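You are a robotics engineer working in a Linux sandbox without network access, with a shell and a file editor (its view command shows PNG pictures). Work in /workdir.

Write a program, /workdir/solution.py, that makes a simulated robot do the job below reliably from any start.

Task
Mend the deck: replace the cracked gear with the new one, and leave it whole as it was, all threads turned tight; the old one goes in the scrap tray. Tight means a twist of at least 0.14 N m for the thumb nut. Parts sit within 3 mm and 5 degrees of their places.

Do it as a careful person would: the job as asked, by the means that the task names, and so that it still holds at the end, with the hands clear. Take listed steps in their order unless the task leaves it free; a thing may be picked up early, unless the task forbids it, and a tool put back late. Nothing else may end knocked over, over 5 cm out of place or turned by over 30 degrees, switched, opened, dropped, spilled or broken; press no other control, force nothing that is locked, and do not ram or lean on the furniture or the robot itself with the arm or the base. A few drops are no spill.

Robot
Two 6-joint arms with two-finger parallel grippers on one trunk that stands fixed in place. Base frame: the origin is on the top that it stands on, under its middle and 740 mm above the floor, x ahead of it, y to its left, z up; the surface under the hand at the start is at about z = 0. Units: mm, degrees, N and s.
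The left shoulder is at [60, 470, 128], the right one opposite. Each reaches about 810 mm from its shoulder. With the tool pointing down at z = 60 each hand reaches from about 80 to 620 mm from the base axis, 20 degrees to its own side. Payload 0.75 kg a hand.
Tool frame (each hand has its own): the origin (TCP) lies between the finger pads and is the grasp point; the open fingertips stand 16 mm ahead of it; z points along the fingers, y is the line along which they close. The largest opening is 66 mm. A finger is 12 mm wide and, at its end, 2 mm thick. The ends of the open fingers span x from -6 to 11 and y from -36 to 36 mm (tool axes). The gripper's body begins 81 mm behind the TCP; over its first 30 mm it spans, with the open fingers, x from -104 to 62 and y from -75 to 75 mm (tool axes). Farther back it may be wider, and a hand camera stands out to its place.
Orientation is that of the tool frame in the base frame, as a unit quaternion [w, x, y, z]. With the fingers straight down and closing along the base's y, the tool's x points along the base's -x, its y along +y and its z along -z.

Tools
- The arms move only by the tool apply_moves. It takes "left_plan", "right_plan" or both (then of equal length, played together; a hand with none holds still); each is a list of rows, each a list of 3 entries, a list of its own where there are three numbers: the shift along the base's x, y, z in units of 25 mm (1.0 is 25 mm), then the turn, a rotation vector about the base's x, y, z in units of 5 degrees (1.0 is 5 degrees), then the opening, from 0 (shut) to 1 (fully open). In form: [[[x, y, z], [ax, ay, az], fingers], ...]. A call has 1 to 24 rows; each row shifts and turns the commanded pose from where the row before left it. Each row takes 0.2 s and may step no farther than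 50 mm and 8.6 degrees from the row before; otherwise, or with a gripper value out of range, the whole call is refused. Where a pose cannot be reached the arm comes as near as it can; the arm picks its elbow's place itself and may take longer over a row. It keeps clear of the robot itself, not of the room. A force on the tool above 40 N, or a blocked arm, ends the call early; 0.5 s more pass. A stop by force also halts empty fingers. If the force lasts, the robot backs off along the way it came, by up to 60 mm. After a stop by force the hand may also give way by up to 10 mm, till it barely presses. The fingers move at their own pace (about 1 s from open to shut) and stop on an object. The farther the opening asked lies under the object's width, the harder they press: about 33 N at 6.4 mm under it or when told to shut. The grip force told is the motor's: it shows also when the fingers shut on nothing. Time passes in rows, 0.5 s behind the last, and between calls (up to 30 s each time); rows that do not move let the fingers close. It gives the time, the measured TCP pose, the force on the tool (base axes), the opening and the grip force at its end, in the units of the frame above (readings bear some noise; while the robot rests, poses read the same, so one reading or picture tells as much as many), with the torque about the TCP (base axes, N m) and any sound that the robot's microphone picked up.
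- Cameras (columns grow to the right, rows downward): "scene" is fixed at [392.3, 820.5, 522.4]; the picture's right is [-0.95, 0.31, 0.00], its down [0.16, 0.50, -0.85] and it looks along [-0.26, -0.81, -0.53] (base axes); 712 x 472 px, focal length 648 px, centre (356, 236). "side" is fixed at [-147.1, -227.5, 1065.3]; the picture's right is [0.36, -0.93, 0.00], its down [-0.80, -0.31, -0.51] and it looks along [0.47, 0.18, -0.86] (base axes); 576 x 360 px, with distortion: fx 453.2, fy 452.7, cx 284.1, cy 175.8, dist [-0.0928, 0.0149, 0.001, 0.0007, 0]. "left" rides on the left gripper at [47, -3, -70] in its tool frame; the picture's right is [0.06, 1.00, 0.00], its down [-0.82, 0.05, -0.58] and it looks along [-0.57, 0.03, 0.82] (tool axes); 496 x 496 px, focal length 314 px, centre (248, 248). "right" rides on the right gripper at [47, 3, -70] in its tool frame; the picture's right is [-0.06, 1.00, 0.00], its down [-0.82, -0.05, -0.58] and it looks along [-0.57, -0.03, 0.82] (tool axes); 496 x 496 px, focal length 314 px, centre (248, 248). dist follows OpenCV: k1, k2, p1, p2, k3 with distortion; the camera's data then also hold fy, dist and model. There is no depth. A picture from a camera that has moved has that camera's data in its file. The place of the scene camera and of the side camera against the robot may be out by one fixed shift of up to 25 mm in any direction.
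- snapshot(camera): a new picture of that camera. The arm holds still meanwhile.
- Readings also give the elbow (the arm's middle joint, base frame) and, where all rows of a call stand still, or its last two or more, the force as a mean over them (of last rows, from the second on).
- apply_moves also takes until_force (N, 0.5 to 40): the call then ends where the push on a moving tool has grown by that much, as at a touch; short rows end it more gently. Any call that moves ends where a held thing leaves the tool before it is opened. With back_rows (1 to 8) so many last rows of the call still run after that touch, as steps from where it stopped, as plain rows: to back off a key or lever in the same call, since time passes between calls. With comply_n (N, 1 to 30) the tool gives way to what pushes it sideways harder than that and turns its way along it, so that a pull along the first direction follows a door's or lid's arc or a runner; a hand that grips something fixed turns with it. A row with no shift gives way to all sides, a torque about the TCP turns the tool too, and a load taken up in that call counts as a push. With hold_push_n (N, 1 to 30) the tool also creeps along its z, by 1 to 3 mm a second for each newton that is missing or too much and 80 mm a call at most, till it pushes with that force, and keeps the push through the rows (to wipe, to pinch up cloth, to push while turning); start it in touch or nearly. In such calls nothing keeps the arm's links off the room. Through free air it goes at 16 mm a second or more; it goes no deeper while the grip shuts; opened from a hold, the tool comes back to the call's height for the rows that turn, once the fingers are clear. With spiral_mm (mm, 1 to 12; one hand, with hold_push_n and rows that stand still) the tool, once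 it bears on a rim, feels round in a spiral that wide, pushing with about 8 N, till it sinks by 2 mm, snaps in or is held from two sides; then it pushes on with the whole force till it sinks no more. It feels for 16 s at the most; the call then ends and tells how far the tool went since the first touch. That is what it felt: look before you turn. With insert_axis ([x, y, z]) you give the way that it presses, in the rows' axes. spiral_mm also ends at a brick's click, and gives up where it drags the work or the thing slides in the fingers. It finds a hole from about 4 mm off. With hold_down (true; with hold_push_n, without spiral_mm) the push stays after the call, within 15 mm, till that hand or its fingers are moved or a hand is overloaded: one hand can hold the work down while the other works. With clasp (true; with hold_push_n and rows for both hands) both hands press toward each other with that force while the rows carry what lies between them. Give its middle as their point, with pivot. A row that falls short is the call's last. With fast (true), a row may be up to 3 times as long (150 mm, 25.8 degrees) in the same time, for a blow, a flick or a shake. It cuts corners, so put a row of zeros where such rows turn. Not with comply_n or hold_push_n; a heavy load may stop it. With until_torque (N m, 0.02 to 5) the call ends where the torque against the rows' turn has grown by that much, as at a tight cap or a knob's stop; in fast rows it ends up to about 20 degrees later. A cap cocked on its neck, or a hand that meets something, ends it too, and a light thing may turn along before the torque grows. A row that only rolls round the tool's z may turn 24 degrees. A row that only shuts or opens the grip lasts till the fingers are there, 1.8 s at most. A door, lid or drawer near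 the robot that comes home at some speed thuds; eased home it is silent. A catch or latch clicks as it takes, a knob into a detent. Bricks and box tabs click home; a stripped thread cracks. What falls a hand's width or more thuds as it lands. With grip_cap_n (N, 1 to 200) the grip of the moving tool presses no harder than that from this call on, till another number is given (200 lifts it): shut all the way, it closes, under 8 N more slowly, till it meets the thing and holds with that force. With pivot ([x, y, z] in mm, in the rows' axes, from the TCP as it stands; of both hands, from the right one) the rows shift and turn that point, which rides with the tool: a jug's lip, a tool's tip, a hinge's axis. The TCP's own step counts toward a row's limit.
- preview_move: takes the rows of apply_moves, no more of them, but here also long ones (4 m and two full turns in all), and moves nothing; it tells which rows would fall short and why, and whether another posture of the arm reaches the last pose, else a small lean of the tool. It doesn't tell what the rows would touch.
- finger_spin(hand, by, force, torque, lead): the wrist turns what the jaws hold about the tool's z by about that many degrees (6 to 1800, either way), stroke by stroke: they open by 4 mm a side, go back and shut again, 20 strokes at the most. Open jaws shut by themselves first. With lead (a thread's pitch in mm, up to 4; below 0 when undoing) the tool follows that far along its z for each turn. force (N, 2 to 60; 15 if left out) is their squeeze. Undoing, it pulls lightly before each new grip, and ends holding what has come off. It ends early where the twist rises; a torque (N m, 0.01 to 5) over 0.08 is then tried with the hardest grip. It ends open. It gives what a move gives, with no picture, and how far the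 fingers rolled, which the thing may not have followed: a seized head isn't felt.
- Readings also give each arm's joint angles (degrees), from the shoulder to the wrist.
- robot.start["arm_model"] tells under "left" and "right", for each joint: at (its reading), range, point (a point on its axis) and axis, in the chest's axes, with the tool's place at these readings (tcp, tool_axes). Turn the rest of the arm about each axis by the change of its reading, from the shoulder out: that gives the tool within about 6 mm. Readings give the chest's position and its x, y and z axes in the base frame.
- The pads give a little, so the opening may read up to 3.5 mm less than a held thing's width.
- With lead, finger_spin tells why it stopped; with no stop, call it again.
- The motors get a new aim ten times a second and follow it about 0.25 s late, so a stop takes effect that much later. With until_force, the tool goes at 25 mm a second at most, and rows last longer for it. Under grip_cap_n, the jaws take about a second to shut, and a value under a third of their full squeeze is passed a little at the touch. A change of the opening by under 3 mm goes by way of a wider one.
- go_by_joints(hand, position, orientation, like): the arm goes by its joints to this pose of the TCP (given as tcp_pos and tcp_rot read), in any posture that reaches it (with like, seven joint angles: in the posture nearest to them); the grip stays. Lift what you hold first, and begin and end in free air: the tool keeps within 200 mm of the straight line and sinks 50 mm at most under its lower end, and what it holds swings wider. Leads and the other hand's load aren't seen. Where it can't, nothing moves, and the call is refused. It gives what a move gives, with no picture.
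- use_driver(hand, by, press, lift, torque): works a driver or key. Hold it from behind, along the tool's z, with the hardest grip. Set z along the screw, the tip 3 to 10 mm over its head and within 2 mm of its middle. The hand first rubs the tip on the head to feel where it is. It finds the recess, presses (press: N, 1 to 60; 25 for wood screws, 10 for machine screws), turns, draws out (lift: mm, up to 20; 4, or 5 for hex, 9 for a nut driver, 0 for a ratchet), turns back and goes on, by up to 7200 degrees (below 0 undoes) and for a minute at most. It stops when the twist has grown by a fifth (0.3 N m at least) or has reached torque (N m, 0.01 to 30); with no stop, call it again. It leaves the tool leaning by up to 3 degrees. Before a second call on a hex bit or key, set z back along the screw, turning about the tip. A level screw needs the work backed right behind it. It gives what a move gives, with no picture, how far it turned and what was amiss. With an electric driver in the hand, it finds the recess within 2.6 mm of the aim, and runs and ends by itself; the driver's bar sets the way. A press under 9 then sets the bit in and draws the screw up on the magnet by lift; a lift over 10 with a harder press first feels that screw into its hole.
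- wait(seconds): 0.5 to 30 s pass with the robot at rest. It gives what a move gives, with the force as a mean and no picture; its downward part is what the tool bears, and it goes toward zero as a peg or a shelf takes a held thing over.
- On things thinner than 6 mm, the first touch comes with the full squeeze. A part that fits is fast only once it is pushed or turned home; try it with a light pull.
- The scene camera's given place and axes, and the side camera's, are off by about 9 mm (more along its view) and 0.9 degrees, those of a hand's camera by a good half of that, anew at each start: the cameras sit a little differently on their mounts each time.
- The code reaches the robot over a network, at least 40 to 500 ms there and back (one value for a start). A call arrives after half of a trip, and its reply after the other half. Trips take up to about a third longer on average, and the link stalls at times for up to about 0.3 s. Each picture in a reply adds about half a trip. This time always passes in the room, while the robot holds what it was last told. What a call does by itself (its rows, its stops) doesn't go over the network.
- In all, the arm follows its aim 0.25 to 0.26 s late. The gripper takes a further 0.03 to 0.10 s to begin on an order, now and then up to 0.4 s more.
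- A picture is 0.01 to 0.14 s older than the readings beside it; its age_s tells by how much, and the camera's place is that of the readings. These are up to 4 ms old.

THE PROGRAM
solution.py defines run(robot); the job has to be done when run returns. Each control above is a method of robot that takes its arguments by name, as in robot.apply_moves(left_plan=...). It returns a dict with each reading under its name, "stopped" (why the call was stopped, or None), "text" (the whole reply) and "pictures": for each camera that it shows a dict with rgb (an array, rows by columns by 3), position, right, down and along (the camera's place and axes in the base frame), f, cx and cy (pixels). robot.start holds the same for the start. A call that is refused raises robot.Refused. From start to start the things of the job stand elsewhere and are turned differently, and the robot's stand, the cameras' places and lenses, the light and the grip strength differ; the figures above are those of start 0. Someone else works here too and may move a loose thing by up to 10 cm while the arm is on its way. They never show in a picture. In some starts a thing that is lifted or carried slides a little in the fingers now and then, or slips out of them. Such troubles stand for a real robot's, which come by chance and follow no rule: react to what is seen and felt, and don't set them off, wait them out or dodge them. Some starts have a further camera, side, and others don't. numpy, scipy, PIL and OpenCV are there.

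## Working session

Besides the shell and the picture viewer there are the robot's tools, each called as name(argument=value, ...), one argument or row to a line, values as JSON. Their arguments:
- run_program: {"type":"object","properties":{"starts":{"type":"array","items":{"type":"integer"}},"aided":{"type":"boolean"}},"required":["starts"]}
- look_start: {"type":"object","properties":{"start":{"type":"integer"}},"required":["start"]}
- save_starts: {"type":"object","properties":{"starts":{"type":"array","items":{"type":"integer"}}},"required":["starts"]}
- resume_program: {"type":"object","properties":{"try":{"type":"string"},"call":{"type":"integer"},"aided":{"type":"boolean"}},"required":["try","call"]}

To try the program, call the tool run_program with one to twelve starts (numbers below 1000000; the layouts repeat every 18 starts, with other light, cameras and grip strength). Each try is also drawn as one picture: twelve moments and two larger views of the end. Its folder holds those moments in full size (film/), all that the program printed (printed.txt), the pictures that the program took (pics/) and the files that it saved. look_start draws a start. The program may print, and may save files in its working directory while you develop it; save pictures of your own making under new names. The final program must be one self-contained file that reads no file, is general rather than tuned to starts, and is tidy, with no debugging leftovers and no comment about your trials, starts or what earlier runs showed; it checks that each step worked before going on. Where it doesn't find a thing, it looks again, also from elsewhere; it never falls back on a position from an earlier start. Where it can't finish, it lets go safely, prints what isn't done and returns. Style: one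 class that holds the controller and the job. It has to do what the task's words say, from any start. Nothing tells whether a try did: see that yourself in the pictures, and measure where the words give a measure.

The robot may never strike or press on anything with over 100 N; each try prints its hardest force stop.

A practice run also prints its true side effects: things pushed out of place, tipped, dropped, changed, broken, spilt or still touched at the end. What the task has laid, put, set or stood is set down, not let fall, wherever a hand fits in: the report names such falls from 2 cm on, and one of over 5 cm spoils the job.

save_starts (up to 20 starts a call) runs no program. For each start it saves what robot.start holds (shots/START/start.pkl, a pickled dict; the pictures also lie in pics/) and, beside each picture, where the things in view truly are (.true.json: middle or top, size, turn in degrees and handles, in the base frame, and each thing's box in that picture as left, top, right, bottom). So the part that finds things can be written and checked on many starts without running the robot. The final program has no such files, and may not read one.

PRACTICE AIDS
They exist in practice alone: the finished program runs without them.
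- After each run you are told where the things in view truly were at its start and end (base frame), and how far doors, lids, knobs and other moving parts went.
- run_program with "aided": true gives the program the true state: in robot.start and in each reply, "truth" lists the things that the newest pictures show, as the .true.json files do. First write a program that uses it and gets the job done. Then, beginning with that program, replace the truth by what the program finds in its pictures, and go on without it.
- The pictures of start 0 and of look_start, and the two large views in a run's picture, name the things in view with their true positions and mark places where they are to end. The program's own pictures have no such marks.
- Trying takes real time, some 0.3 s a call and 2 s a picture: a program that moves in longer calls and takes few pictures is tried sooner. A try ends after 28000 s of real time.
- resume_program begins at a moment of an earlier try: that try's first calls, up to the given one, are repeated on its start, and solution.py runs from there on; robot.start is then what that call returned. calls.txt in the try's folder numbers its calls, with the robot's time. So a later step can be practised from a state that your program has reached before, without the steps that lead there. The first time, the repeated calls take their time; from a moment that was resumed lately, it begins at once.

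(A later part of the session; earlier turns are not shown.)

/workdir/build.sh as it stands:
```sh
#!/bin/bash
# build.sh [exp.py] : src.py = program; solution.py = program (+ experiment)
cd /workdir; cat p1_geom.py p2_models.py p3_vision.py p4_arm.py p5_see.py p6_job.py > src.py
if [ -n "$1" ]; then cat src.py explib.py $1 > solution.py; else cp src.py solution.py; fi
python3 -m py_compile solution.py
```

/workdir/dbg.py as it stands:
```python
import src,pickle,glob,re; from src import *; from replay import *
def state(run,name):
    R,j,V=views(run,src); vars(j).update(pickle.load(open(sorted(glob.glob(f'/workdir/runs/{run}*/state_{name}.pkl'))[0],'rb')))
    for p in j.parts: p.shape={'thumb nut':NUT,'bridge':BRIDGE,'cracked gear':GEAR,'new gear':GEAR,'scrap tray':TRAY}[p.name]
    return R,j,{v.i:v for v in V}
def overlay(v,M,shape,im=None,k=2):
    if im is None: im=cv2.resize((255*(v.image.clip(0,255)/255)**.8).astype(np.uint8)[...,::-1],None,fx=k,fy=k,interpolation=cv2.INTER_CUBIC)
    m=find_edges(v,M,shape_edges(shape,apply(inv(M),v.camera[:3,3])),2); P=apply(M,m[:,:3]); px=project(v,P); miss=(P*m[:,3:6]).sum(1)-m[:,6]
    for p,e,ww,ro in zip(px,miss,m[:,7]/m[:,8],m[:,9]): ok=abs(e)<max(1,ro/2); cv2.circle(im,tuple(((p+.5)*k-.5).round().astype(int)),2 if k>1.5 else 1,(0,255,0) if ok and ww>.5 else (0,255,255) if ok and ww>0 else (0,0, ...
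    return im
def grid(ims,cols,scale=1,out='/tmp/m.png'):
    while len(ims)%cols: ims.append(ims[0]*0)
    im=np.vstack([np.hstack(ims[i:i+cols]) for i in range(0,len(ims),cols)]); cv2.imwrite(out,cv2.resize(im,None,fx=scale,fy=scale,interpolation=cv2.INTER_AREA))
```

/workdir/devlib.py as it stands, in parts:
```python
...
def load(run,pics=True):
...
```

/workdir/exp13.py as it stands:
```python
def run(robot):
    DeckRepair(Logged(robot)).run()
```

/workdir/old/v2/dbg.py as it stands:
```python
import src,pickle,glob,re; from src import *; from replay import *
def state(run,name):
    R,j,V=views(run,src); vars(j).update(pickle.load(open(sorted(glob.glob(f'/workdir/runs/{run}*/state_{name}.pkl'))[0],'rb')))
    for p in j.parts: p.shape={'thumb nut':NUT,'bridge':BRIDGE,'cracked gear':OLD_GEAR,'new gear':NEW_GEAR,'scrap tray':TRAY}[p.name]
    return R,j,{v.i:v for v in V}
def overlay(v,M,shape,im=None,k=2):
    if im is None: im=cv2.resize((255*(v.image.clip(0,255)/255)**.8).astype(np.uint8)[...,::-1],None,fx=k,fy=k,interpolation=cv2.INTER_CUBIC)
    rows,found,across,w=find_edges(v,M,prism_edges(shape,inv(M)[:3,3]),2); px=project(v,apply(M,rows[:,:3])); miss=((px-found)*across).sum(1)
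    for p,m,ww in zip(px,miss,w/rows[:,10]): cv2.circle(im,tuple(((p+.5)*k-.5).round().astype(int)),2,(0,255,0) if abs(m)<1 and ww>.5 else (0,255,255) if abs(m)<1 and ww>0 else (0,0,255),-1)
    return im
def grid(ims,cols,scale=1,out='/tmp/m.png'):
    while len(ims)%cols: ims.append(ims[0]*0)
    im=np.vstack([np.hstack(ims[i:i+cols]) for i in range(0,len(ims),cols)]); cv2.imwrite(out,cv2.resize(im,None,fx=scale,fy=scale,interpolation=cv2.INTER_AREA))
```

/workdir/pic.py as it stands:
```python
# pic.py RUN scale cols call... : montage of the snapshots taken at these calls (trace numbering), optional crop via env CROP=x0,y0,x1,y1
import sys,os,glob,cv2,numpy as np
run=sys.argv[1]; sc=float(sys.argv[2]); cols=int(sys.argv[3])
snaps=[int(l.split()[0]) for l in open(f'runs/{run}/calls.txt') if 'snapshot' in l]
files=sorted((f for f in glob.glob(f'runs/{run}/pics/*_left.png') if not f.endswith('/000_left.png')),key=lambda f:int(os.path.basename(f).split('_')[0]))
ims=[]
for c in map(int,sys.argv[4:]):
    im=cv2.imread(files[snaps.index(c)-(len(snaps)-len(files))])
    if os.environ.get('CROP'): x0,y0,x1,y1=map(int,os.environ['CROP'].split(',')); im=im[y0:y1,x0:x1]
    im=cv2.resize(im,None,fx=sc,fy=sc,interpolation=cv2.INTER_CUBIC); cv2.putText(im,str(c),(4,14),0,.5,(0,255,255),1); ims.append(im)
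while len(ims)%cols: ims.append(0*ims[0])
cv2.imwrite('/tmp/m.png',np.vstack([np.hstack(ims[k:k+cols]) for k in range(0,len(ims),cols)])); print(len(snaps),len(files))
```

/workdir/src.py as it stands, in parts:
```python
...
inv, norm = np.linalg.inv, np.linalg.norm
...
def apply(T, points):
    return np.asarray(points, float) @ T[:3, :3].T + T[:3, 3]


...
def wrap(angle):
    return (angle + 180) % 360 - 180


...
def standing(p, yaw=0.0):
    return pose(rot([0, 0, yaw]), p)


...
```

```bash
cd /workdir; cat ctx.sh tl.sh; grep -n -i "block" runs/040_start114/trace.txt | cut -c1-250
```

```text
#!/bin/bash
# ctx.sh RUN before after : trace lines round each first RAISED
awk -v B=${2:-8} -v A=${3:-0} '{l[NR]=$0} END{last=-99; for(i=1;i<=NR;i++) if(l[i]~/RAISED/){ if(i-last>3){ c=0; s=""; for(k=i-1;k>0&&c<B;k--) if(l[k]!~/ step \[/||l[k+1]!~/ follow /){s=l[k]"\n"s;c++}; printf "%s",s; print l[i]; print "--"}; last=i}}' runs/$1/trace.txt | sed 's/-> None //; s/  */ /g' | cut -c1-${4:-170}
#!/bin/bash
# tl.sh RUN fromcall tocall [width]: trace by call numbers
awk -v A=$2 -v B=$3 '{l[NR]=$0;n[NR]=$1} END{on=0; for(i=1;i<=NR;i++){ if(n[i]~/^[0-9]+$/) on=(n[i]+0>=A&&n[i]+0<=B); if(on&&(l[i]!~/ step \[/||l[i+1]!~/ follow /)) print l[i]}}' runs/$1/trace.txt | sed 's/-> None //; s/  */ /g' | cut -c1-${4:-170}
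86:   !! stopped in row 1 (left hand): the arm was blocked; the commanded pose is now the measured one ['stopped in row 1 (left hand): the arm was blocked; the commanded pose is now the measured one']
87:  38 t64 step RAISED the arm was stopped (stopped in row 1 (left hand): the arm was blocked)
```

```bash
cd /workdir && ./tl.sh 040_start114 24 95 200 | head -90
```

```text
 25 t49 follow [8] to [ 390.09 32.77 112. -113.07] miss [ 0.02 -0.13 4.65 -0.48 -0.65 -0.42] F[4.1, -5.9, 1.2] Tz0.03 w28.1
 26 t49 fit_deck ns -> q0.93 n261 [-0.11 0.22 0.42 0.01 0.01 0.01]
 27 t50 follow [2] to [ 389.98 32.98 78.92 -113.06] miss [-0.03 0.12 -2.92 0.04 -0.28 0.28] F[3.6, -4.5, 0.2] Tz0.0 w28.1
 28 t50 fit_deck ns -> q0.89 n222 [-0.11 0.04 0.35 0.04 0.01 0. ]
 29 t52 follow [2] to [ 389.86 33.03 71.85 -113.06] miss [-0.77 0.15 0.25 0.25 0.09 0.22] F[2.1, -1.2, 1.0] Tz-0.01 w28.1
 30 t54 step [5] [390.26 32.7 70.58] F[1.6, -1.0, 0.3] Tz0.0 w28.1
 30 t54 settle [ 389.86 33.03 69.85 -113.06] 0.70 1.50 n1 miss [-0.39 0.33 -0.74 0.23 0.18 0.21]
 31 t55 step [3] [390.22 32.95 67.39] F[1.4, -1.3, 0.6] Tz-0.01 w28.1
 32 t56 set_fingers 0 [390.35 32.99 67.18]F[1.6, -1.0, 2.7] Tz0.03 w17.5 g33.0
 32 t56 grip bridge [ 390.64 34.88 50.35 0.02 0.04 -113.06] [ 389.86 33.03 66.85 -113.06] 17.30 [ -1.9 -0.03 -16.83 -0.33 0.19 0.19] F[1.6, -1.0, 2.7] Tz0.03 w17.5
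 33 t58 step [4] [387.79 35.34 67.48] F[2.9, -3.0, -1.5] Tz-0.02 w17.5
 34 t58 step [1] [387.39 35.43 68.07] F[0.7, 0.1, -14.9] Tz0.03 w17.5
 35 t60 follow [3] to [ 382.41 41.7 68.07 -113.07] miss [-4.05 6.01 0.37 0.61 0.56 0.08] F[13.0, -16.2, -3.6] Tz0.0 w17.5
 36 t61 step [1] [386.16 35.6 67.77] F[8.4, -9.5, -14.2] Tz0.0 w17.5
 37 t62 follow [3] to [ 381.46 42.08 67.77 -112.98] miss [-4.07 6.16 0.21 0.85 0.62 0.01] F[19.4, -25.1, -2.4] Tz-0.01 w17.5
 !! stopped in row 1 (left hand): the arm was blocked; the commanded pose is now the measured one ['stopped in row 1 (left hand): the arm was blocked; the commanded pose is now the measured one']
 38 t64 step RAISED the arm was stopped (stopped in row 1 (left hand): the arm was blocked)
== checkpoint t01 call 39 t 65
 40 t66 set_fingers 27.50 [384.23 37.58 67.79]F[-0.3, -0.7, 0.5] Tz0.0 w27.4 g0.0
 41 t67 follow [3] to [ 384.23 37.58 82.79 -113.38] miss [ 0.23 -0.73 6.28 -0.53 -0.26 0.01] F[0.1, -1.0, -2.6] Tz0.0 w27.4
 42 t70 follow [10] to [390.64 34.91 170. -52.77] miss [ 1.31 1.57 -6.32 0.11 0.53 0.04] F[-2.2, 4.3, -1.3] Tz0.02 w27.4
 43 t70 fit_deck ns -> q0.92 n386 [-6.69 5.4 0.26 -0.06 -0.04 -0.06]
 43 t70 find_deck 
 44 t74 follow [8] to [ 383.21 38.41 112. -113.12] miss [-1.39 0.62 6.68 -0.26 -0.16 -0.4 ] F[3.9, -4.7, 0.7] Tz0.01 w28.3
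 45 t74 fit_deck ns -> q0.92 n256 [-0.03 -0.27 0.28 0.02 -0. -0.02]
 46 t75 follow [2] to [ 383.18 38.14 78.78 -113.13] miss [-1.06 0.14 -0.08 0.22 0.1 -0.06] F[1.2, -2.2, 1.9] Tz0.0 w28.3
 47 t75 fit_deck ns -> q0.86 n213 [ 0.23 0.25 0.38 0.07 -0. 0.02]
 48 t77 follow [1] to [ 383.41 38.41 71.88 -113.12] miss [-0.63 0.02 -5.31 0.16 0.06 -0.05] F[0.3, -1.2, 0.4] Tz0.0 w28.3
 49 t78 step [5] [383.88 38.43 73.1 ] F[-0.5, -0.1, 0.7] Tz0.03 w28.3
 50 t80 step [5] [383.8 38.54 69.73] F[-0.2, -0.7, 0.3] Tz-0.02 w28.3
 50 t80 settle [ 383.41 38.41 69.88 -113.12] 0.70 1.50 n2 miss [-0.39 -0.13 0.14 0.29 0.12 0.27]
 51 t81 step [3] [383.93 38.22 67.42] F[0.7, -0.6, 0.6] Tz-0.01 w28.3
 52 t82 set_fingers 0 [383.58 38.27 67.07]F[-2.1, 1.7, 5.1] Tz0.01 w17.5 g32.9
 52 t82 grip bridge [ 384.2 40.26 50.38 0.05 0.06 -113.12] [ 383.41 38.41 66.88 -113.12] 17.30 [ -2.14 -0.01 -16.68 -0.13 0.3 0.25] F[-2.1, 1.7, 5.1] Tz0.01 w17.5
 53 t84 step [4] [382.15 40.31 67.1 ] F[1.4, -1.6, -3.9] Tz-0.02 w17.5
 54 t85 step [1] [382.08 40.31 67.19] F[-0.1, -0.4, -13.3] Tz-0.01 w17.5
 55 t86 follow [3] to [ 377.24 46.68 67.19 -113.48] miss [-3.31 4.5 -0.14 0.43 0.22 -0.17] F[10.5, -12.7, -7.4] Tz-0.06 w17.5
 56 t87 step [1] [380.38 42.46 67.31] F[9.3, -10.5, -11.0] Tz0.02 w17.5
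 57 t89 follow [3] to [ 375.63 48.9 67.31 -113.37] miss [-0.68 1.72 0.09 0.22 0.07 0.09] F[11.7, -14.5, -6.0] Tz-0.07 w17.5
 58 t90 step [1] [375.24 48.66 67.69] F[7.0, -7.3, -12.9] Tz-0.04 w17.5
 59 t91 follow [2] to [ 373.52 51.75 67.69 -113.49] miss [-1.35 2.68 0.05 0.27 0.23 -0.09] F[13.3, -17.6, -4.6] Tz-0.05 w17.5
 60 t92 step [4] [379.27 43.89 68.08] F[3.7, -5.2, -14.8] Tz0.03 w17.5
 61 t93 set_fingers 28.30 [382.05 39.72 99.5 ]F[0.9, -0.2, -1.3] Tz0.0 w28.3 g0.0
 62 t95 follow [2] to [ 382.05 39.72 112. -113.5 ] miss [-1.47 1.76 0.02 0.3 0.2 -0.28] F[0.7, -1.0, -1.9] Tz0.01 w28.3
 63 t95 fit_deck ns -> q0.17 n50 [ 0.88 0. 0.06 -0.01 0.01 0. ]
== checkpoint t02 call 64 t 97
 65 t98 set_fingers 38.30 [384.17 37.52 114.49]F[1.9, -2.0, -1.1] Tz0.0 w38.4 g0.0
 66 t100 follow [3] to [ 384.17 37.52 129.49 -113.26] miss [-0.21 0.54 -0.22 0.02 0.02 0.03] F[0.8, -0.2, -0.4] Tz-0.02 w38.4
 67 t102 follow [8] to [386.77 36.26 170. -53.01] miss [-1.91 0.73 -7.61 -0.36 0.78 -0.07] F[-2.4, 3.6, -0.9] Tz-0.03 w38.4
 68 t102 fit_deck ns -> q0.92 n393 [-6.42 8.91 0.11 -0.05 -0.05 0.24]
 68 t102 find_deck 
 69 t105 follow [8] to [ 379.61 43.27 112. -113.13] miss [-1.19 0.01 13.03 -0.87 -0.24 -0.39] F[2.7, -4.9, 0.2] Tz0.03 w28.3
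 70 t105 fit_deck ns -> q0.92 n249 [-0.11 0.15 0.22 0.02 -0.02 -0.01]
 71 t107 follow [1] to [ 379.5 43.42 78.72 -113.13] miss [ 0.5 -0.48 1.63 -0.07 -0.01 -0.01] F[3.5, -4.3, -0.3] Tz0.03 w28.3
 72 t107 fit_deck ns -> q0.89 n211 [-0.04 0.12 0.34 0.04 0.02 -0. ]
 73 t108 follow [1] to [ 379.48 43.56 71.84 -113.14] miss [ 1.42 0.76 -3.41 0.36 -0.18 0.11] F[0.0, 0.0, 0.8] Tz0.02 w28.3
 74 t110 step [5] [378.65 43.39 72.97] F[-1.1, 0.0, 1.5] Tz0.01 w28.3
 75 t112 step [5] [378.84 43.01 70.15] F[0.4, -1.2, 1.9] Tz0.02 w28.3
 76 t113 step [5] [379.94 43.7 69.6 ] F[0.1, 0.5, 1.4] Tz0.01 w28.3
 76 t113 settle [ 379.48 43.56 69.84 -113.14] 0.70 1.50 n3 miss [-0.46 -0.14 0.23 -0.14 0.15 -0.19]
 77 t114 step [3] [380.21 43.81 67.19] F[0.7, 0.3, 1.0] Tz0.01 w28.3
 78 t116 set_fingers 0 [379.99 43.85 66.9 ]F[-0.8, 1.5, 6.3] Tz0.0 w17.5 g33.0
 78 t116 grip bridge [ 380.26 45.41 50.34 0. 0.06 -113.14] [ 379.48 43.56 66.84 -113.14] 17.30 [ -1.48 -0.01 -16.57 -0.17 -0.17 -0.09] F[-0.8, 1.5, 6.3] Tz0.0 w17.5
 79 t117 step [4] [379.99 43.85 66.99] F[0.0, -5.2, -7.2] Tz-0.01 w17.5
 80 t118 step [1] [379.91 44.68 66.89] F[-0.1, -5.4, -7.9] Tz-0.06 w17.5
 81 t120 follow [3] to [ 377.38 52.26 66.89 -113.2 ] miss [-2.54 -0.03 -0.08 -0.1 0.04 0.18] F[4.5, -10.5, -8.7] Tz-0.1 w17.5
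 82 t121 step [4] [379.92 52.53 66.95] F[0.7, 1.9, -5.1] Tz-0.06 w17.5
 83 t122 set_fingers 28.30 [377.57 48.92 67.74]F[-0.4, 0.2, -2.7] Tz-0.01 w28.3 g0.0
 84 t124 follow [3] to [ 377.57 48.92 112. -113.42] miss [-2.29 2.98 -0.2 0.37 0.29 -0.04] F[1.1, -1.6, -0.7] Tz-0.03 w28.3
 85 t124 fit_deck ns -> q0.94 n254 [ 2.26 3.95 0.11 0.03 -0.01 -0.16]
== checkpoint s02 call 86 t 126
 87 t128 follow [7] to [ 401.21 101.4 112. -164.71] miss [ 0.54 2.76 -3.54 0.66 -0.88 -0.02] F[2.9, -3.8, -0.7] Tz-0.03 w28.3
 88 t128 fit_deck ns -> q0.92 n271 [-0.08 0.05 0.09 -0.05 0.17 -0. ]
 89 t130 follow [4] to [ 401.19 101.47 84.28 -164.71] miss [-0.71 0.39 -5.47 0.64 0.1 -0.04] F[0.6, -0.9, 0.6] Tz-0.03 w28.3
 90 t130 fit_deck ns -> q0.90 n213 [ 0.27 -0.08 0.19 -0.04 0.11 0.01]
 91 t132 step [5] [402.88 102.75 83.35] F[-0.7, -0.3, 0.6] Tz-0.01 w28.3
 92 t134 step [5] [399.88 101.37 79.74] F[-0.6, 0.6, 1.0] Tz-0.02 w28.3
 93 t135 step [5] [400.09 101.34 78.04] F[0.4, -1.5, 1.2] Tz0.01 w28.3
 94 t137 step [5] [400.4 100.43 79.04] F[0.9, -1.8, -0.2] Tz0.03 w28.3
 94 t137 settle [ 401.25 101.33 80.42 -164.72] 1.20 1.80 4 n4 miss [ 0.84 0.9 1.38 -0.05 -0.01 0.38]
```

```bash
cd /workdir && cat > an79.py <<'EOF'
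# an79.py RUN...: final tightening strokes: twist read and the nut's true turn
from dbg import *
from devlib import load
import sys
for run in sys.argv[1:]:
    L = load(run); out = ''; seen = False; last = None
    for i, (n, kw, r) in enumerate(L):
        if n == 'apply_moves' and 'until_torque' in kw:
            if r['stopped']: out += '\n  snug@%d' % i; seen = True; left = 3
            continue
        if seen and n == 'apply_moves' and r['left_gripper_width'] < 21 and r['left_grasp_force'] > 20 and abs(r['left_wrist_torque'][2]) > 0.08:
            out += ' T%.3f' % r['left_wrist_torque'][2]
        if seen and n == 'snapshot' and r.get('truth'):
            d = [t for t in r['truth'] if t['name'] == 'tape deck']
            if d:
                D = standing(d[0]['centre'], d[0]['yaw'])
                s = ' '.join('%s%.0f/z%.1f' % ('AB'[int(apply(inv(D), t['centre'])[0] > 0)], wrap(t['yaw'] - d[0]['yaw']), t['centre'][2]) for t in r['truth'] if t['name'] == 'thumb nut' and t['centre'][2] > 60)
                if s != last: out += ' (%d %s)' % (i, s)
                last = s
    print(run, out)
EOF
python3 an79.py 040_start114 040_start116 037_start58
```

```text
040_start114 
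  snug@409 (411 A172/z65.0) T0.190 T0.190 (419 A146/z65.0) (438 A146/z65.0 B179/z90.0) (440 A146/z65.0 B179/z81.0) (454 A146/z65.0 B179/z70.0) (466 A146/z65.0 B-161/z68.0) (478 A146/z65.0 B-19/z66.0) (485 A146/z65.0 B-126/z65.0)
  snug@491 (493 A146/z65.0 B171/z65.0) T0.210 T0.260 (501 A146/z65.0 B148/z65.0)
040_start116 
  snug@313 (315 A169/z65.0) T0.230 T0.220 (323 A146/z65.0) (339 A146/z65.0 B-178/z85.0) (341 A146/z65.0 B-179/z83.0) (352 A146/z65.0 B-179/z70.0) (367 A147/z65.0 B-159/z68.0) (378 A146/z65.0 B-15/z66.0)
  snug@383 (385 A147/z65.0 B179/z65.0) T0.150 T0.200 T0.160 (393 A146/z65.0 B150/z65.0)
037_start58 
  snug@309 (311 A165/z65.0) T0.220 T0.230 (317 A151/z65.0) (332 A151/z65.0 B173/z86.0) (334 A151/z65.0 B172/z83.0) (341 A151/z65.0 B172/z70.0) (349 A151/z65.0 B-63/z70.0) (357 A151/z65.0 B-170/z68.0) (367 A151/z65.0 B-26/z66.0)
  snug@372 (374 A151/z65.0 B165/z65.0) T0.200 T0.220 (380 A151/z65.0 B144/z65.0)
```

```bash
cd /workdir && ./build.sh && python3 unused.py | grep -v "unused local" && mkdir -p old/v9 && cp p?_*.py solution.py old/v9/ && md5sum solution.py
```

```text
unused ['__init__']
dups ['run']
attrs never read []
longest line 147 lines 1732
[]
905965e465e4a33c96848e4824de883b  solution.py
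```

run_program(
  starts=[120,121,122,123,124,125],
  aided=false,
)

```text
start 120: the program ran to its end; ended at 939 s after 421 calls; force stops 0; side effects: none; picture: runs/041_start120/film.png
truly, at the start (base frame, mm): tape deck middle [304.0, 123.0, 34.0], turned -90.0 degrees; reel hub middle [320.0, 145.0, 41.0], turned -90.0 degrees; reel hub middle [320.0, 102.0, 41.0], turned -90.0 degrees; gear middle [477.0, 151.0, 8.0], turned 171.0 degrees; gear bridge middle [290.0, 123.0, 55.0], turned -90.0 degrees; thumb nut middle [289.0, 175.0, 65.0], turned -90.0 degrees; thumb nut middle [290.0, 71.0, 65.0], turned -90.0 degrees; cracked gear middle [290.0, 123.0, 41.0], turned -90.0 degrees; scrap tray top [436.0, -102.0, 4.0], turned -96.0 degrees; scrap tray middle [436.0, -102.0, 10.0], turned -96.0 degrees; top frame middle [346.0, -265.0, 13.0], turned -92.0 degrees; leaflet middle [623.0, 78.0, 133.0], turned -89.0 degrees; switch board middle [346.0, -385.0, 6.0], turned -87.0 degrees
truly, at the end (base frame, mm): tape deck middle [300.0, 126.0, 34.0], turned -91.0 degrees; reel hub middle [317.0, 147.0, 41.0], turned -91.0 degrees; reel hub middle [316.0, 105.0, 41.0], turned -91.0 degrees; gear middle [287.0, 126.0, 41.0], turned -14.0 degrees; gear bridge middle [286.0, 126.0, 54.0], turned -91.0 degrees; thumb nut middle [287.0, 179.0, 65.0], turned 56.0 degrees; thumb nut middle [286.0, 75.0, 65.0], turned 57.0 degrees; cracked gear middle [436.0, -103.0, 12.0], turned -145.0 degrees; scrap tray top [436.0, -102.0, 4.0], turned -96.0 degrees; scrap tray middle [436.0, -102.0, 10.0], turned -96.0 degrees; keypad case middle [346.0, -510.0, 13.0], turned -90.0 degrees; switch board middle [346.0, -385.0, 6.0], turned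 -87.0 degrees; leaflet middle [623.0, 78.0, 133.0], turned -89.0 degrees; top frame middle [346.0, -265.0, 13.0], turned -92.0 degrees; leaflet middle [615.0, -405.0, 133.0], turned -90.0 degrees
Trouble: the bridge slipped out of the fingers.
The deck is mended.

start 121: the program ran to its end; ended at 888 s after 459 calls; force stops 0; side effects: none; picture: runs/041_start121/film.png
truly, at the start (base frame, mm): tape deck middle [146.0, 268.0, 34.0], turned -92.0 degrees; reel hub middle [162.0, 289.0, 41.0], turned -92.0 degrees; reel hub middle [161.0, 246.0, 41.0], turned -92.0 degrees; gear middle [292.0, 300.0, 8.0], turned 101.0 degrees; gear bridge middle [132.0, 268.0, 55.0], turned -92.0 degrees; thumb nut middle [133.0, 320.0, 65.0], turned -92.0 degrees; thumb nut middle [130.0, 216.0, 65.0], turned -92.0 degrees; cracked gear middle [132.0, 268.0, 41.0], turned -92.0 degrees; scrap tray top [130.0, 45.0, 4.0], turned -79.0 degrees; leaflet middle [465.0, -255.0, 133.0], turned -90.0 degrees; leaflet middle [463.0, 253.0, 133.0], turned -91.0 degrees; keypad case middle [196.0, -360.0, 13.0], turned -90.0 degrees; switch board middle [196.0, -235.0, 6.0], turned -87.0 degrees; top frame middle [196.0, -115.0, 13.0], turned -92.0 degrees
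truly, at the end (base frame, mm): tape deck middle [141.0, 284.0, 34.0], turned -94.0 degrees; reel hub middle [158.0, 303.0, 41.0], turned -94.0 degrees; reel hub middle [155.0, 261.0, 41.0], turned -94.0 degrees; gear middle [127.0, 285.0, 41.0], turned -170.0 degrees; gear bridge middle [127.0, 284.0, 54.0], turned -94.0 degrees; thumb nut middle [130.0, 336.0, 65.0], turned 47.0 degrees; thumb nut middle [123.0, 233.0, 65.0], turned 64.0 degrees; cracked gear middle [128.0, 46.0, 12.0], turned -172.0 degrees; scrap tray top [130.0, 45.0, 4.0], turned -79.0 degrees; leaflet middle [465.0, -255.0, 133.0], turned -90.0 degrees; scrap tray middle [130.0, 45.0, 10.0], turned -79.0 degrees; keypad case middle [196.0, -360.0, 13.0], turned -90.0 degrees; leaflet middle [463.0, 253.0, 133.0], turned -91.0 degrees; switch board middle [196.0, -235.0, 6.0], turned -87.0 degrees; top frame middle [196.0, -115.0, 13.0], turned -92.0 degrees
Trouble: the bridge slipped out of the fingers.
Trouble: the bridge slipped out of the fingers.
Trouble: the bridge slipped out of the fingers.
The deck is mended.

start 122: the program ran to its end; ended at 733 s after 409 calls; force stops 0; side effects: none; picture: runs/041_start122/film.png
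truly, at the start (base frame, mm): tape deck middle [245.0, 78.0, 34.0], turned -80.0 degrees; reel hub middle [257.0, 102.0, 41.0], turned -80.0 degrees; reel hub middle [264.0, 60.0, 41.0], turned -80.0 degrees; gear middle [431.0, 103.0, 8.0], turned 154.0 degrees; gear bridge middle [231.0, 76.0, 55.0], turned -80.0 degrees; thumb nut middle [222.0, 127.0, 65.0], turned -80.0 degrees; thumb nut middle [240.0, 25.0, 65.0], turned -80.0 degrees; cracked gear middle [231.0, 76.0, 41.0], turned -80.0 degrees; scrap tray top [401.0, -87.0, 4.0], turned 170.0 degrees; scrap tray middle [401.0, -87.0, 10.0], turned 170.0 degrees; top frame middle [346.0, -365.0, 13.0], turned -92.0 degrees; leaflet middle [613.0, 31.0, 133.0], turned -85.0 degrees; switch board middle [346.0, -485.0, 6.0], turned -87.0 degrees
truly, at the end (base frame, mm): tape deck middle [236.0, 88.0, 34.0], turned -85.0 degrees; reel hub middle [250.0, 110.0, 41.0], turned -84.0 degrees; reel hub middle [254.0, 68.0, 41.0], turned -84.0 degrees; gear middle [222.0, 86.0, 41.0], turned -130.0 degrees; gear bridge middle [222.0, 86.0, 54.0], turned -85.0 degrees; thumb nut middle [217.0, 138.0, 65.0], turned 60.0 degrees; thumb nut middle [227.0, 34.0, 65.0], turned 60.0 degrees; cracked gear middle [399.0, -82.0, 12.0], turned -148.0 degrees; scrap tray top [401.0, -87.0, 4.0], turned 170.0 degrees; scrap tray middle [401.0, -87.0, 10.0], turned 170.0 degrees; switch board middle [346.0, -485.0, 6.0], turned -87.0 degrees; top frame middle [346.0, -365.0, 13.0], turned -92.0 degrees; keypad case middle [346.0, -610.0, 13.0], turned -90.0 degrees; leaflet middle [613.0, 31.0, 133.0], turned -85.0 degrees; leaflet middle [615.0, -505.0, 133.0], turned -90.0 degrees
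Trouble: the hand didn't get to its place.
The deck is mended.

start 123: the program ran to its end; ended at 706 s after 416 calls; force stops 0; side effects: none; picture: runs/041_start123/film.png
truly, at the start (base frame, mm): tape deck middle [163.0, 256.0, 34.0], turned -73.0 degrees; reel hub middle [172.0, 281.0, 41.0], turned -73.0 degrees; reel hub middle [185.0, 241.0, 41.0], turned -73.0 degrees; gear middle [348.0, 295.0, 8.0], turned 177.0 degrees; gear bridge middle [150.0, 252.0, 55.0], turned -73.0 degrees; thumb nut middle [134.0, 302.0, 65.0], turned -73.0 degrees; thumb nut middle [165.0, 203.0, 65.0], turned -73.0 degrees; cracked gear middle [150.0, 252.0, 41.0], turned -73.0 degrees; scrap tray top [344.0, 198.0, 4.0], turned -101.0 degrees; top frame middle [246.0, -65.0, 13.0], turned -92.0 degrees; switch board middle [246.0, -185.0, 6.0], turned -87.0 degrees; scrap tray middle [344.0, 198.0, 10.0], turned -101.0 degrees; leaflet middle [515.0, -205.0, 133.0], turned -90.0 degrees; leaflet middle [529.0, 350.0, 133.0], turned -90.0 degrees; keypad case middle [246.0, -310.0, 13.0], turned -90.0 degrees
truly, at the end (base frame, mm): tape deck middle [161.0, 266.0, 34.0], turned -77.0 degrees; reel hub middle [171.0, 290.0, 41.0], turned -77.0 degrees; reel hub middle [181.0, 249.0, 41.0], turned -77.0 degrees; gear middle [147.0, 263.0, 41.0], turned -92.0 degrees; gear bridge middle [147.0, 264.0, 54.0], turned -77.0 degrees; thumb nut middle [135.0, 314.0, 65.0], turned 73.0 degrees; thumb nut middle [159.0, 213.0, 65.0], turned 73.0 degrees; cracked gear middle [344.0, 200.0, 12.0], turned -149.0 degrees; scrap tray top [344.0, 198.0, 4.0], turned -101.0 degrees; scrap tray middle [344.0, 198.0, 10.0], turned -101.0 degrees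; keypad case middle [246.0, -310.0, 13.0], turned -90.0 degrees; top frame middle [246.0, -65.0, 13.0], turned -92.0 degrees; switch board middle [246.0, -185.0, 6.0], turned -87.0 degrees; leaflet middle [515.0, -205.0, 133.0], turned -90.0 degrees; leaflet middle [529.0, 350.0, 133.0], turned -90.0 degrees
Trouble: the new gear doesn't go on its pin.
The deck is mended.

start 124: the program ran to its end; ended at 833 s after 453 calls; force stops 0; side effects: none; picture: runs/041_start124/film.png
truly, at the start (base frame, mm): tape deck middle [215.0, 57.0, 34.0], turned -97.0 degrees; reel hub middle [234.0, 76.0, 41.0], turned -97.0 degrees; reel hub middle [228.0, 34.0, 41.0], turned -97.0 degrees; gear middle [475.0, 52.0, 8.0], turned -112.0 degrees; gear bridge middle [201.0, 59.0, 55.0], turned -97.0 degrees; thumb nut middle [208.0, 111.0, 65.0], turned -97.0 degrees; thumb nut middle [195.0, 7.0, 65.0], turned -97.0 degrees; cracked gear middle [201.0, 59.0, 41.0], turned -97.0 degrees; scrap tray top [402.0, -34.0, 4.0], turned -95.0 degrees; scrap tray middle [402.0, -34.0, 10.0], turned -95.0 degrees; top frame middle [346.0, -265.0, 13.0], turned -92.0 degrees; leaflet middle [619.0, 125.0, 133.0], turned -89.0 degrees; switch board middle [346.0, -385.0, 6.0], turned -87.0 degrees; leaflet middle [615.0, -405.0, 133.0], turned -90.0 degrees
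truly, at the end (base frame, mm): tape deck middle [204.0, 77.0, 34.0], turned -103.0 degrees; reel hub middle [224.0, 94.0, 41.0], turned -103.0 degrees; reel hub middle [215.0, 52.0, 41.0], turned -103.0 degrees; gear middle [191.0, 80.0, 41.0], turned 62.0 degrees; gear bridge middle [191.0, 79.0, 54.0], turned -102.0 degrees; thumb nut middle [202.0, 131.0, 65.0], turned 52.0 degrees; thumb nut middle [179.0, 29.0, 65.0], turned 41.0 degrees; cracked gear middle [402.0, -38.0, 12.0], turned -151.0 degrees; scrap tray top [402.0, -35.0, 4.0], turned -95.0 degrees; scrap tray middle [402.0, -35.0, 10.0], turned -95.0 degrees; keypad case middle [346.0, -510.0, 13.0], turned -90.0 degrees; switch board middle [346.0, -385.0, 6.0], turned -87.0 degrees; top frame middle [346.0, -265.0, 13.0], turned -92.0 degrees; leaflet middle [615.0, -405.0, 133.0], turned -90.0 degrees
The deck is mended.

start 125: the program ran to its end; ended at 741 s after 399 calls; force stops 0; side effects: none; picture: runs/041_start125/film.png
truly, at the start (base frame, mm): tape deck middle [287.0, 230.0, 34.0], turned -113.0 degrees; reel hub middle [310.0, 243.0, 41.0], turned -113.0 degrees; reel hub middle [294.0, 204.0, 41.0], turned -113.0 degrees; gear middle [203.0, 435.0, 8.0], turned -23.0 degrees; gear bridge middle [274.0, 236.0, 55.0], turned -113.0 degrees; thumb nut middle [295.0, 283.0, 65.0], turned -113.0 degrees; thumb nut middle [254.0, 188.0, 65.0], turned -113.0 degrees; cracked gear middle [274.0, 236.0, 41.0], turned -113.0 degrees; scrap tray top [279.0, 23.0, 4.0], turned -83.0 degrees; keypad case middle [246.0, -360.0, 13.0], turned -90.0 degrees; leaflet middle [515.0, -255.0, 133.0], turned -90.0 degrees; leaflet middle [498.0, 324.0, 133.0],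 turned -88.0 degrees; switch board middle [246.0, -235.0, 6.0], turned -87.0 degrees; top frame middle [246.0, -115.0, 13.0], turned -92.0 degrees
truly, at the end (base frame, mm): tape deck middle [276.0, 239.0, 34.0], turned -112.0 degrees; reel hub middle [299.0, 253.0, 41.0], turned -112.0 degrees; reel hub middle [283.0, 213.0, 41.0], turned -112.0 degrees; gear middle [264.0, 244.0, 41.0], turned -29.0 degrees; gear bridge middle [263.0, 244.0, 54.0], turned -112.0 degrees; thumb nut middle [283.0, 293.0, 65.0], turned 34.0 degrees; thumb nut middle [244.0, 197.0, 65.0], turned 41.0 degrees; cracked gear middle [278.0, 22.0, 12.0], turned -154.0 degrees; scrap tray top [278.0, 23.0, 4.0], turned -83.0 degrees; scrap tray middle [278.0, 23.0, 10.0], turned -83.0 degrees; leaflet middle [515.0, -255.0, 133.0], turned -90.0 degrees; keypad case middle [246.0, -360.0, 13.0], turned -90.0 degrees; leaflet middle [498.0, 324.0, 133.0], turned -88.0 degrees; switch board middle [246.0, -235.0, 6.0], turned -87.0 degrees; top frame middle [246.0, -115.0, 13.0], turned -92.0 degrees
Trouble: the bridge slipped out of the fingers.
The deck is mended.
```

```bash
cd /workdir; for s in 121 120 125; do awk '$2>230 && $2<620 && $4=="snapshot" {printf "%s:%d ", $1,$2}' runs/041_start$s/calls.txt; echo; echo; done; grep -n "^BRIDGE\|^NUT\|^GEAR\|^TIP_AHEAD\|^PAD_X\|_Z\b.*=" p2_models.py p1_geom.py p3_vision.py | head -20
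```

```text
102:238 104:240 112:251 120:263 122:265 133:280 135:283 137:287 139:288 149:303 155:313 157:317 159:320 161:323 163:327 165:331 168:354 170:356 180:371 182:374 184:377 186:381 188:385 190:388 193:419 195:421 205:437 212:450 214:452 227:474 228:474 237:487 239:490 242:493 244:495 251:507 253:509 261:521 263:523 272:537 274:539 290:565 292:569 295:572 297:574 306:588 308:590 319:609 

97:247 107:280 109:283 119:298 126:312 128:315 137:330 144:344 146:347 160:373 161:374 175:397 177:403 180:408 182:410 193:433 195:436 204:453 206:457 209:461 211:464 225:489 227:492 229:496 231:501 233:505 235:510 238:546 240:549 249:565 251:567 265:595 267:598 270:601 272:604 280:618 

107:250 109:251 120:265 127:276 129:277 144:298 152:309 154:311 164:325 165:325 173:336 177:340 181:344 183:345 190:355 192:357 211:385 213:388 216:391 218:392 228:405 230:407 232:410 234:414 236:417 238:421 241:455 243:456 250:466 252:467 264:488 266:489 269:492 271:493 277:501 279:502 289:516 291:520 293:522 304:550 315:580 322:597 328:609 330:610 333:613 335:614 

p2_models.py:59:PLATE_Z, GEAR_Z, BRIDGE_Z, NUT_Z = 28.9, 33.0, 50.0, 59.0
p2_models.py:78:NUT = [prism(ring(0, 0, 9.8, 32), 3.5, 12, ANY, ANY, ANY, teeth=0.8), prism(ring(0, 0, 5.6, 16), 0, 3.5, ANY, ANY, ANY, weight=0.6),
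p2_models.py:80:BRIDGE = [prism(slab(-62, 62, -9, 9, 6, (20, 1)), 0, 9, ANY, None, ANY), hole(0, 2.3, 0, 9), hole(-STUD_X, 2.8, 0, 9), hole(STUD_X, 2.8, 0, 9)]
p2_models.py:81:GEAR = [prism(ring(0, 0, 20.1, 40), 0, 5, ANY, None, ANY, teeth=2.3), prism(ring(0, 0, 7.5, 16), 5, 16, ANY, None, ANY, weight=0.5),
p2_models.py:89:TIP_AHEAD, PAD_X = 15.8, 2.0    # in the tool's frame: the z of the fingertips, and the x of the pads' middle
```

View /workdir/runs/041_start121/film.png

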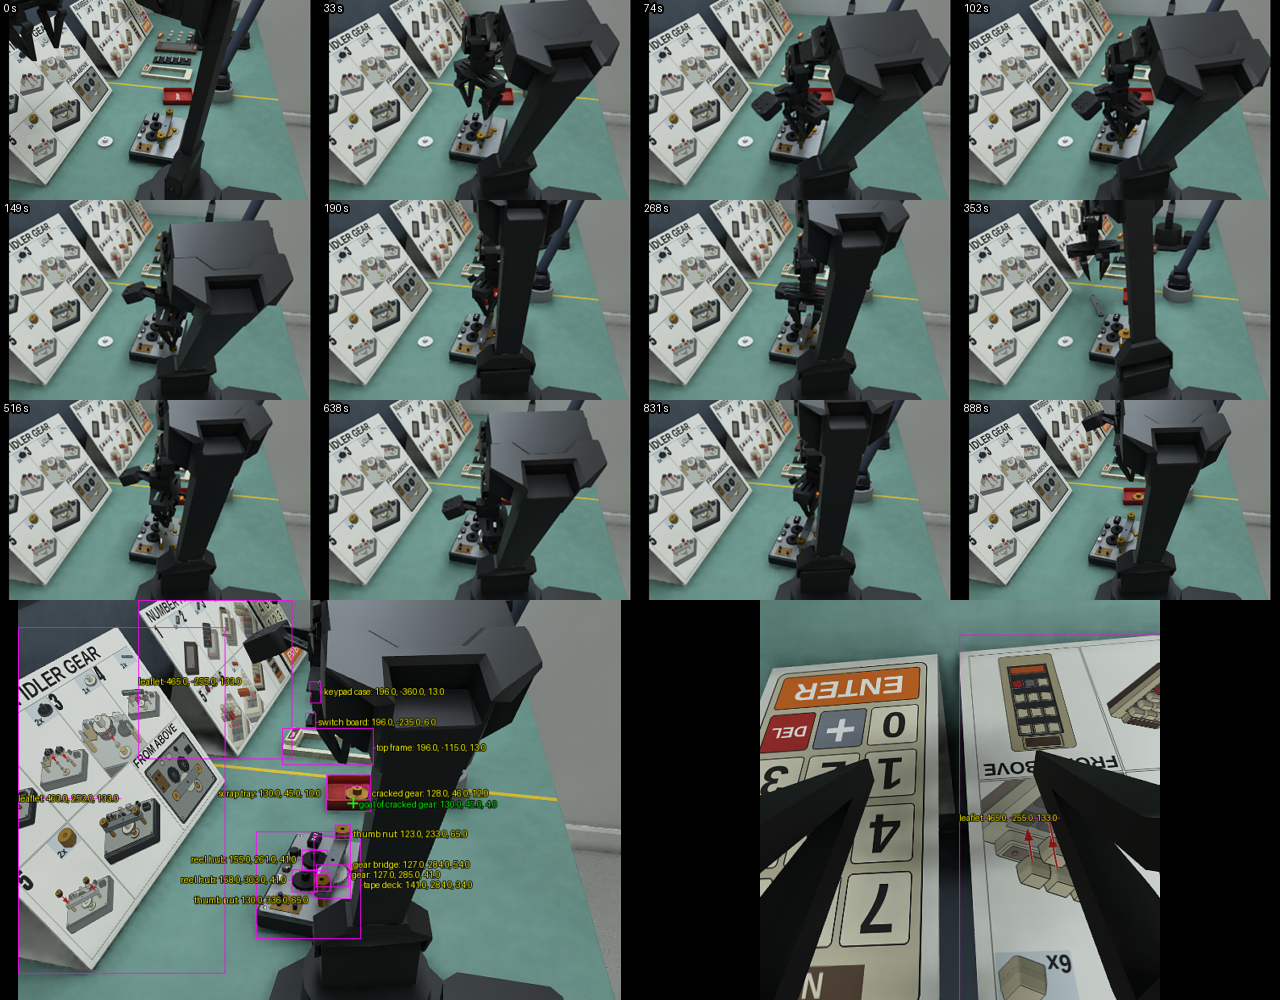

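```bash
cd /workdir && python3 pic.py 041_start121 0.6 4 120 122 133 135 137 139 149 155 157 159 161 168 170 180 182 184 186 193 195 205
```

```text
94 94
```

View /tmp/m.png

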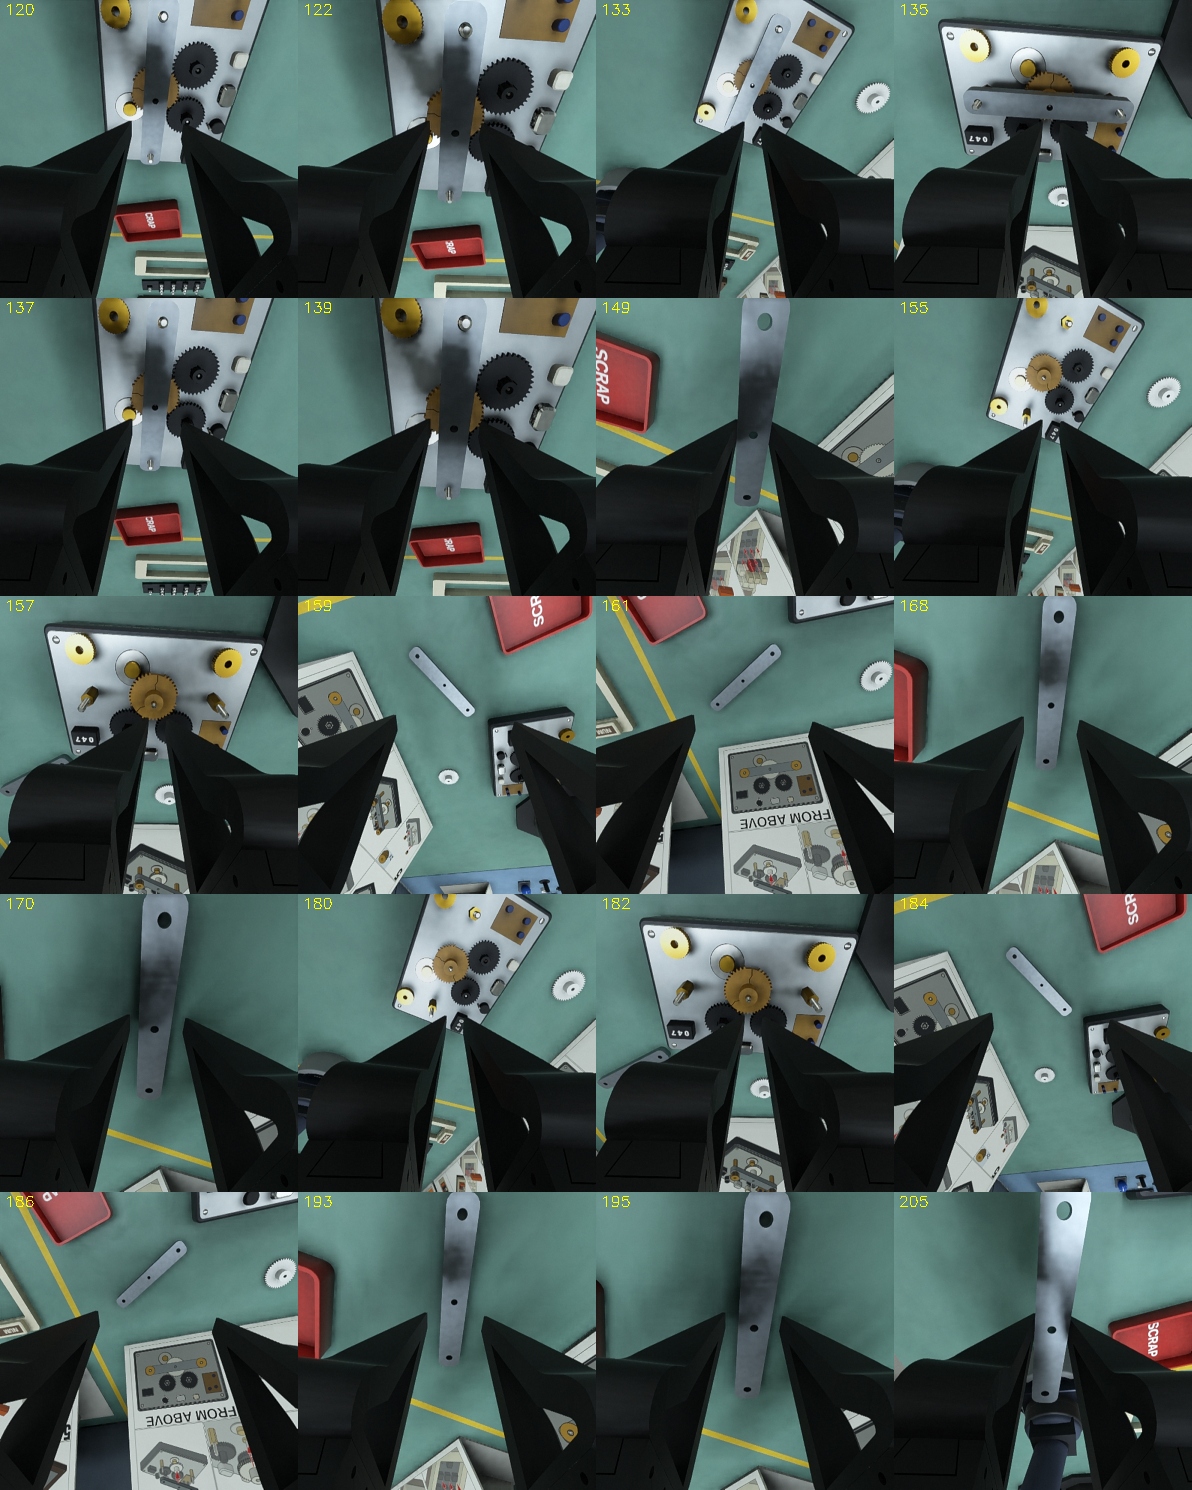

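```bash
cd /workdir && awk '$2>300 && $2<480 && $4=="snapshot" {printf "%s:%d ", $1,$2}' runs/041_start123/calls.txt; echo; echo; awk '$4=="snapshot" {printf "%s:%d ", $1,$2}' runs/041_start122/calls.txt; echo
```

```text
161:305 162:305 170:315 172:317 175:320 177:321 187:337 189:339 194:345 196:346 204:358 206:359 215:373 223:384 225:387 227:390 230:393 232:394 240:406 242:407 255:426 257:430 260:433 262:434 268:442 270:443 281:461 284:463 288:465 290:467 296:475 298:476 

3:5 5:7 7:9 9:12 11:14 13:16 15:27 17:30 19:34 21:37 23:39 25:46 27:48 35:70 44:97 53:124 55:126 65:138 75:155 77:157 88:185 99:215 110:246 112:248 121:259 129:272 131:273 141:287 149:300 151:302 161:317 162:317 170:328 172:330 175:333 177:335 186:349 188:351 203:376 211:387 213:390 215:394 218:397 220:398 229:412 231:414 244:434 246:437 249:441 251:442 258:452 260:454 272:474 274:476 277:479 279:480 286:490 288:491 296:503 298:505 300:507 308:530 319:561 328:583 336:596 338:598 341:601 343:603 349:611 351:613 363:631 365:633 367:635 375:658 386:689 391:700 398:715 406:728 
```

```bash
cd /workdir && CROP=110,60,390,340 python3 pic.py 041_start123 1.05 4 177 187 189 194 196 204 206 215 232 240 242 255
```

```text
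82 82
```

View /tmp/m.png

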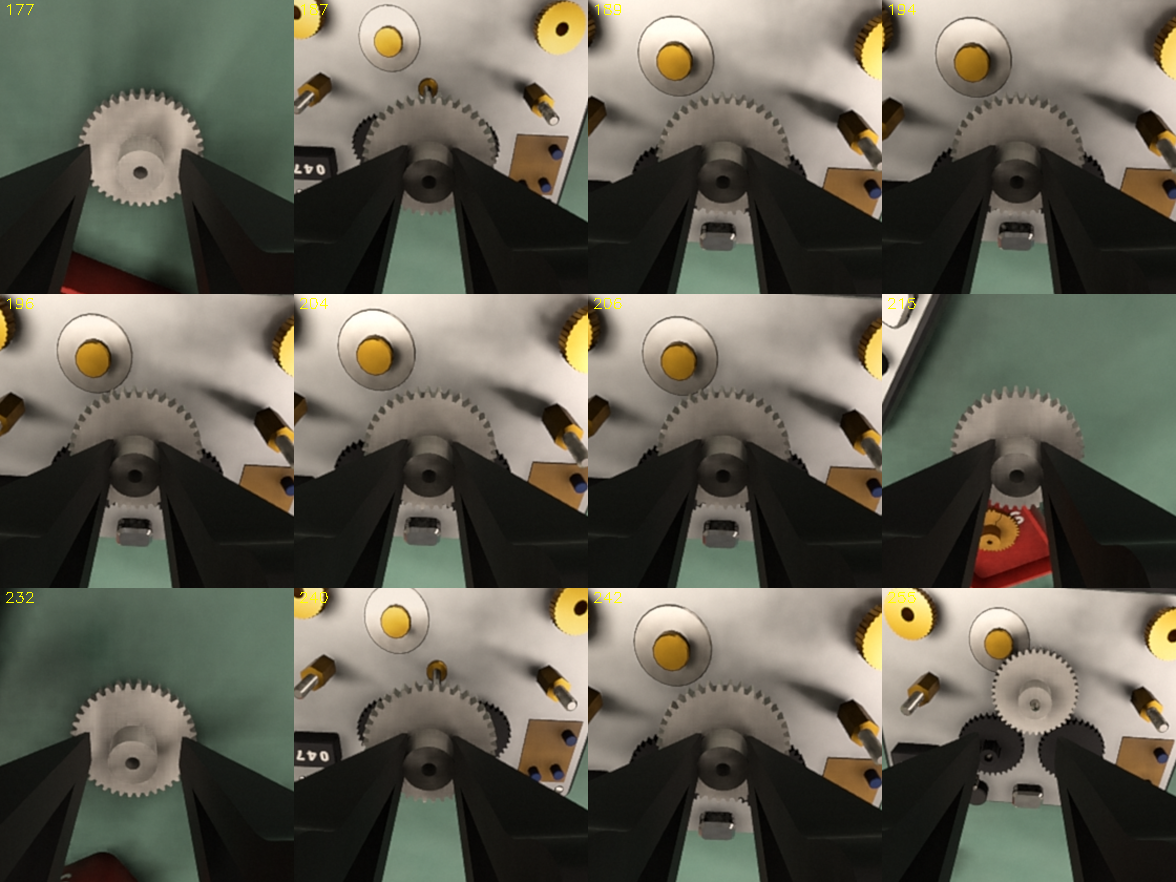

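```bash
cd /workdir && ./build.sh exp13.py
```

```text
(no output)
```

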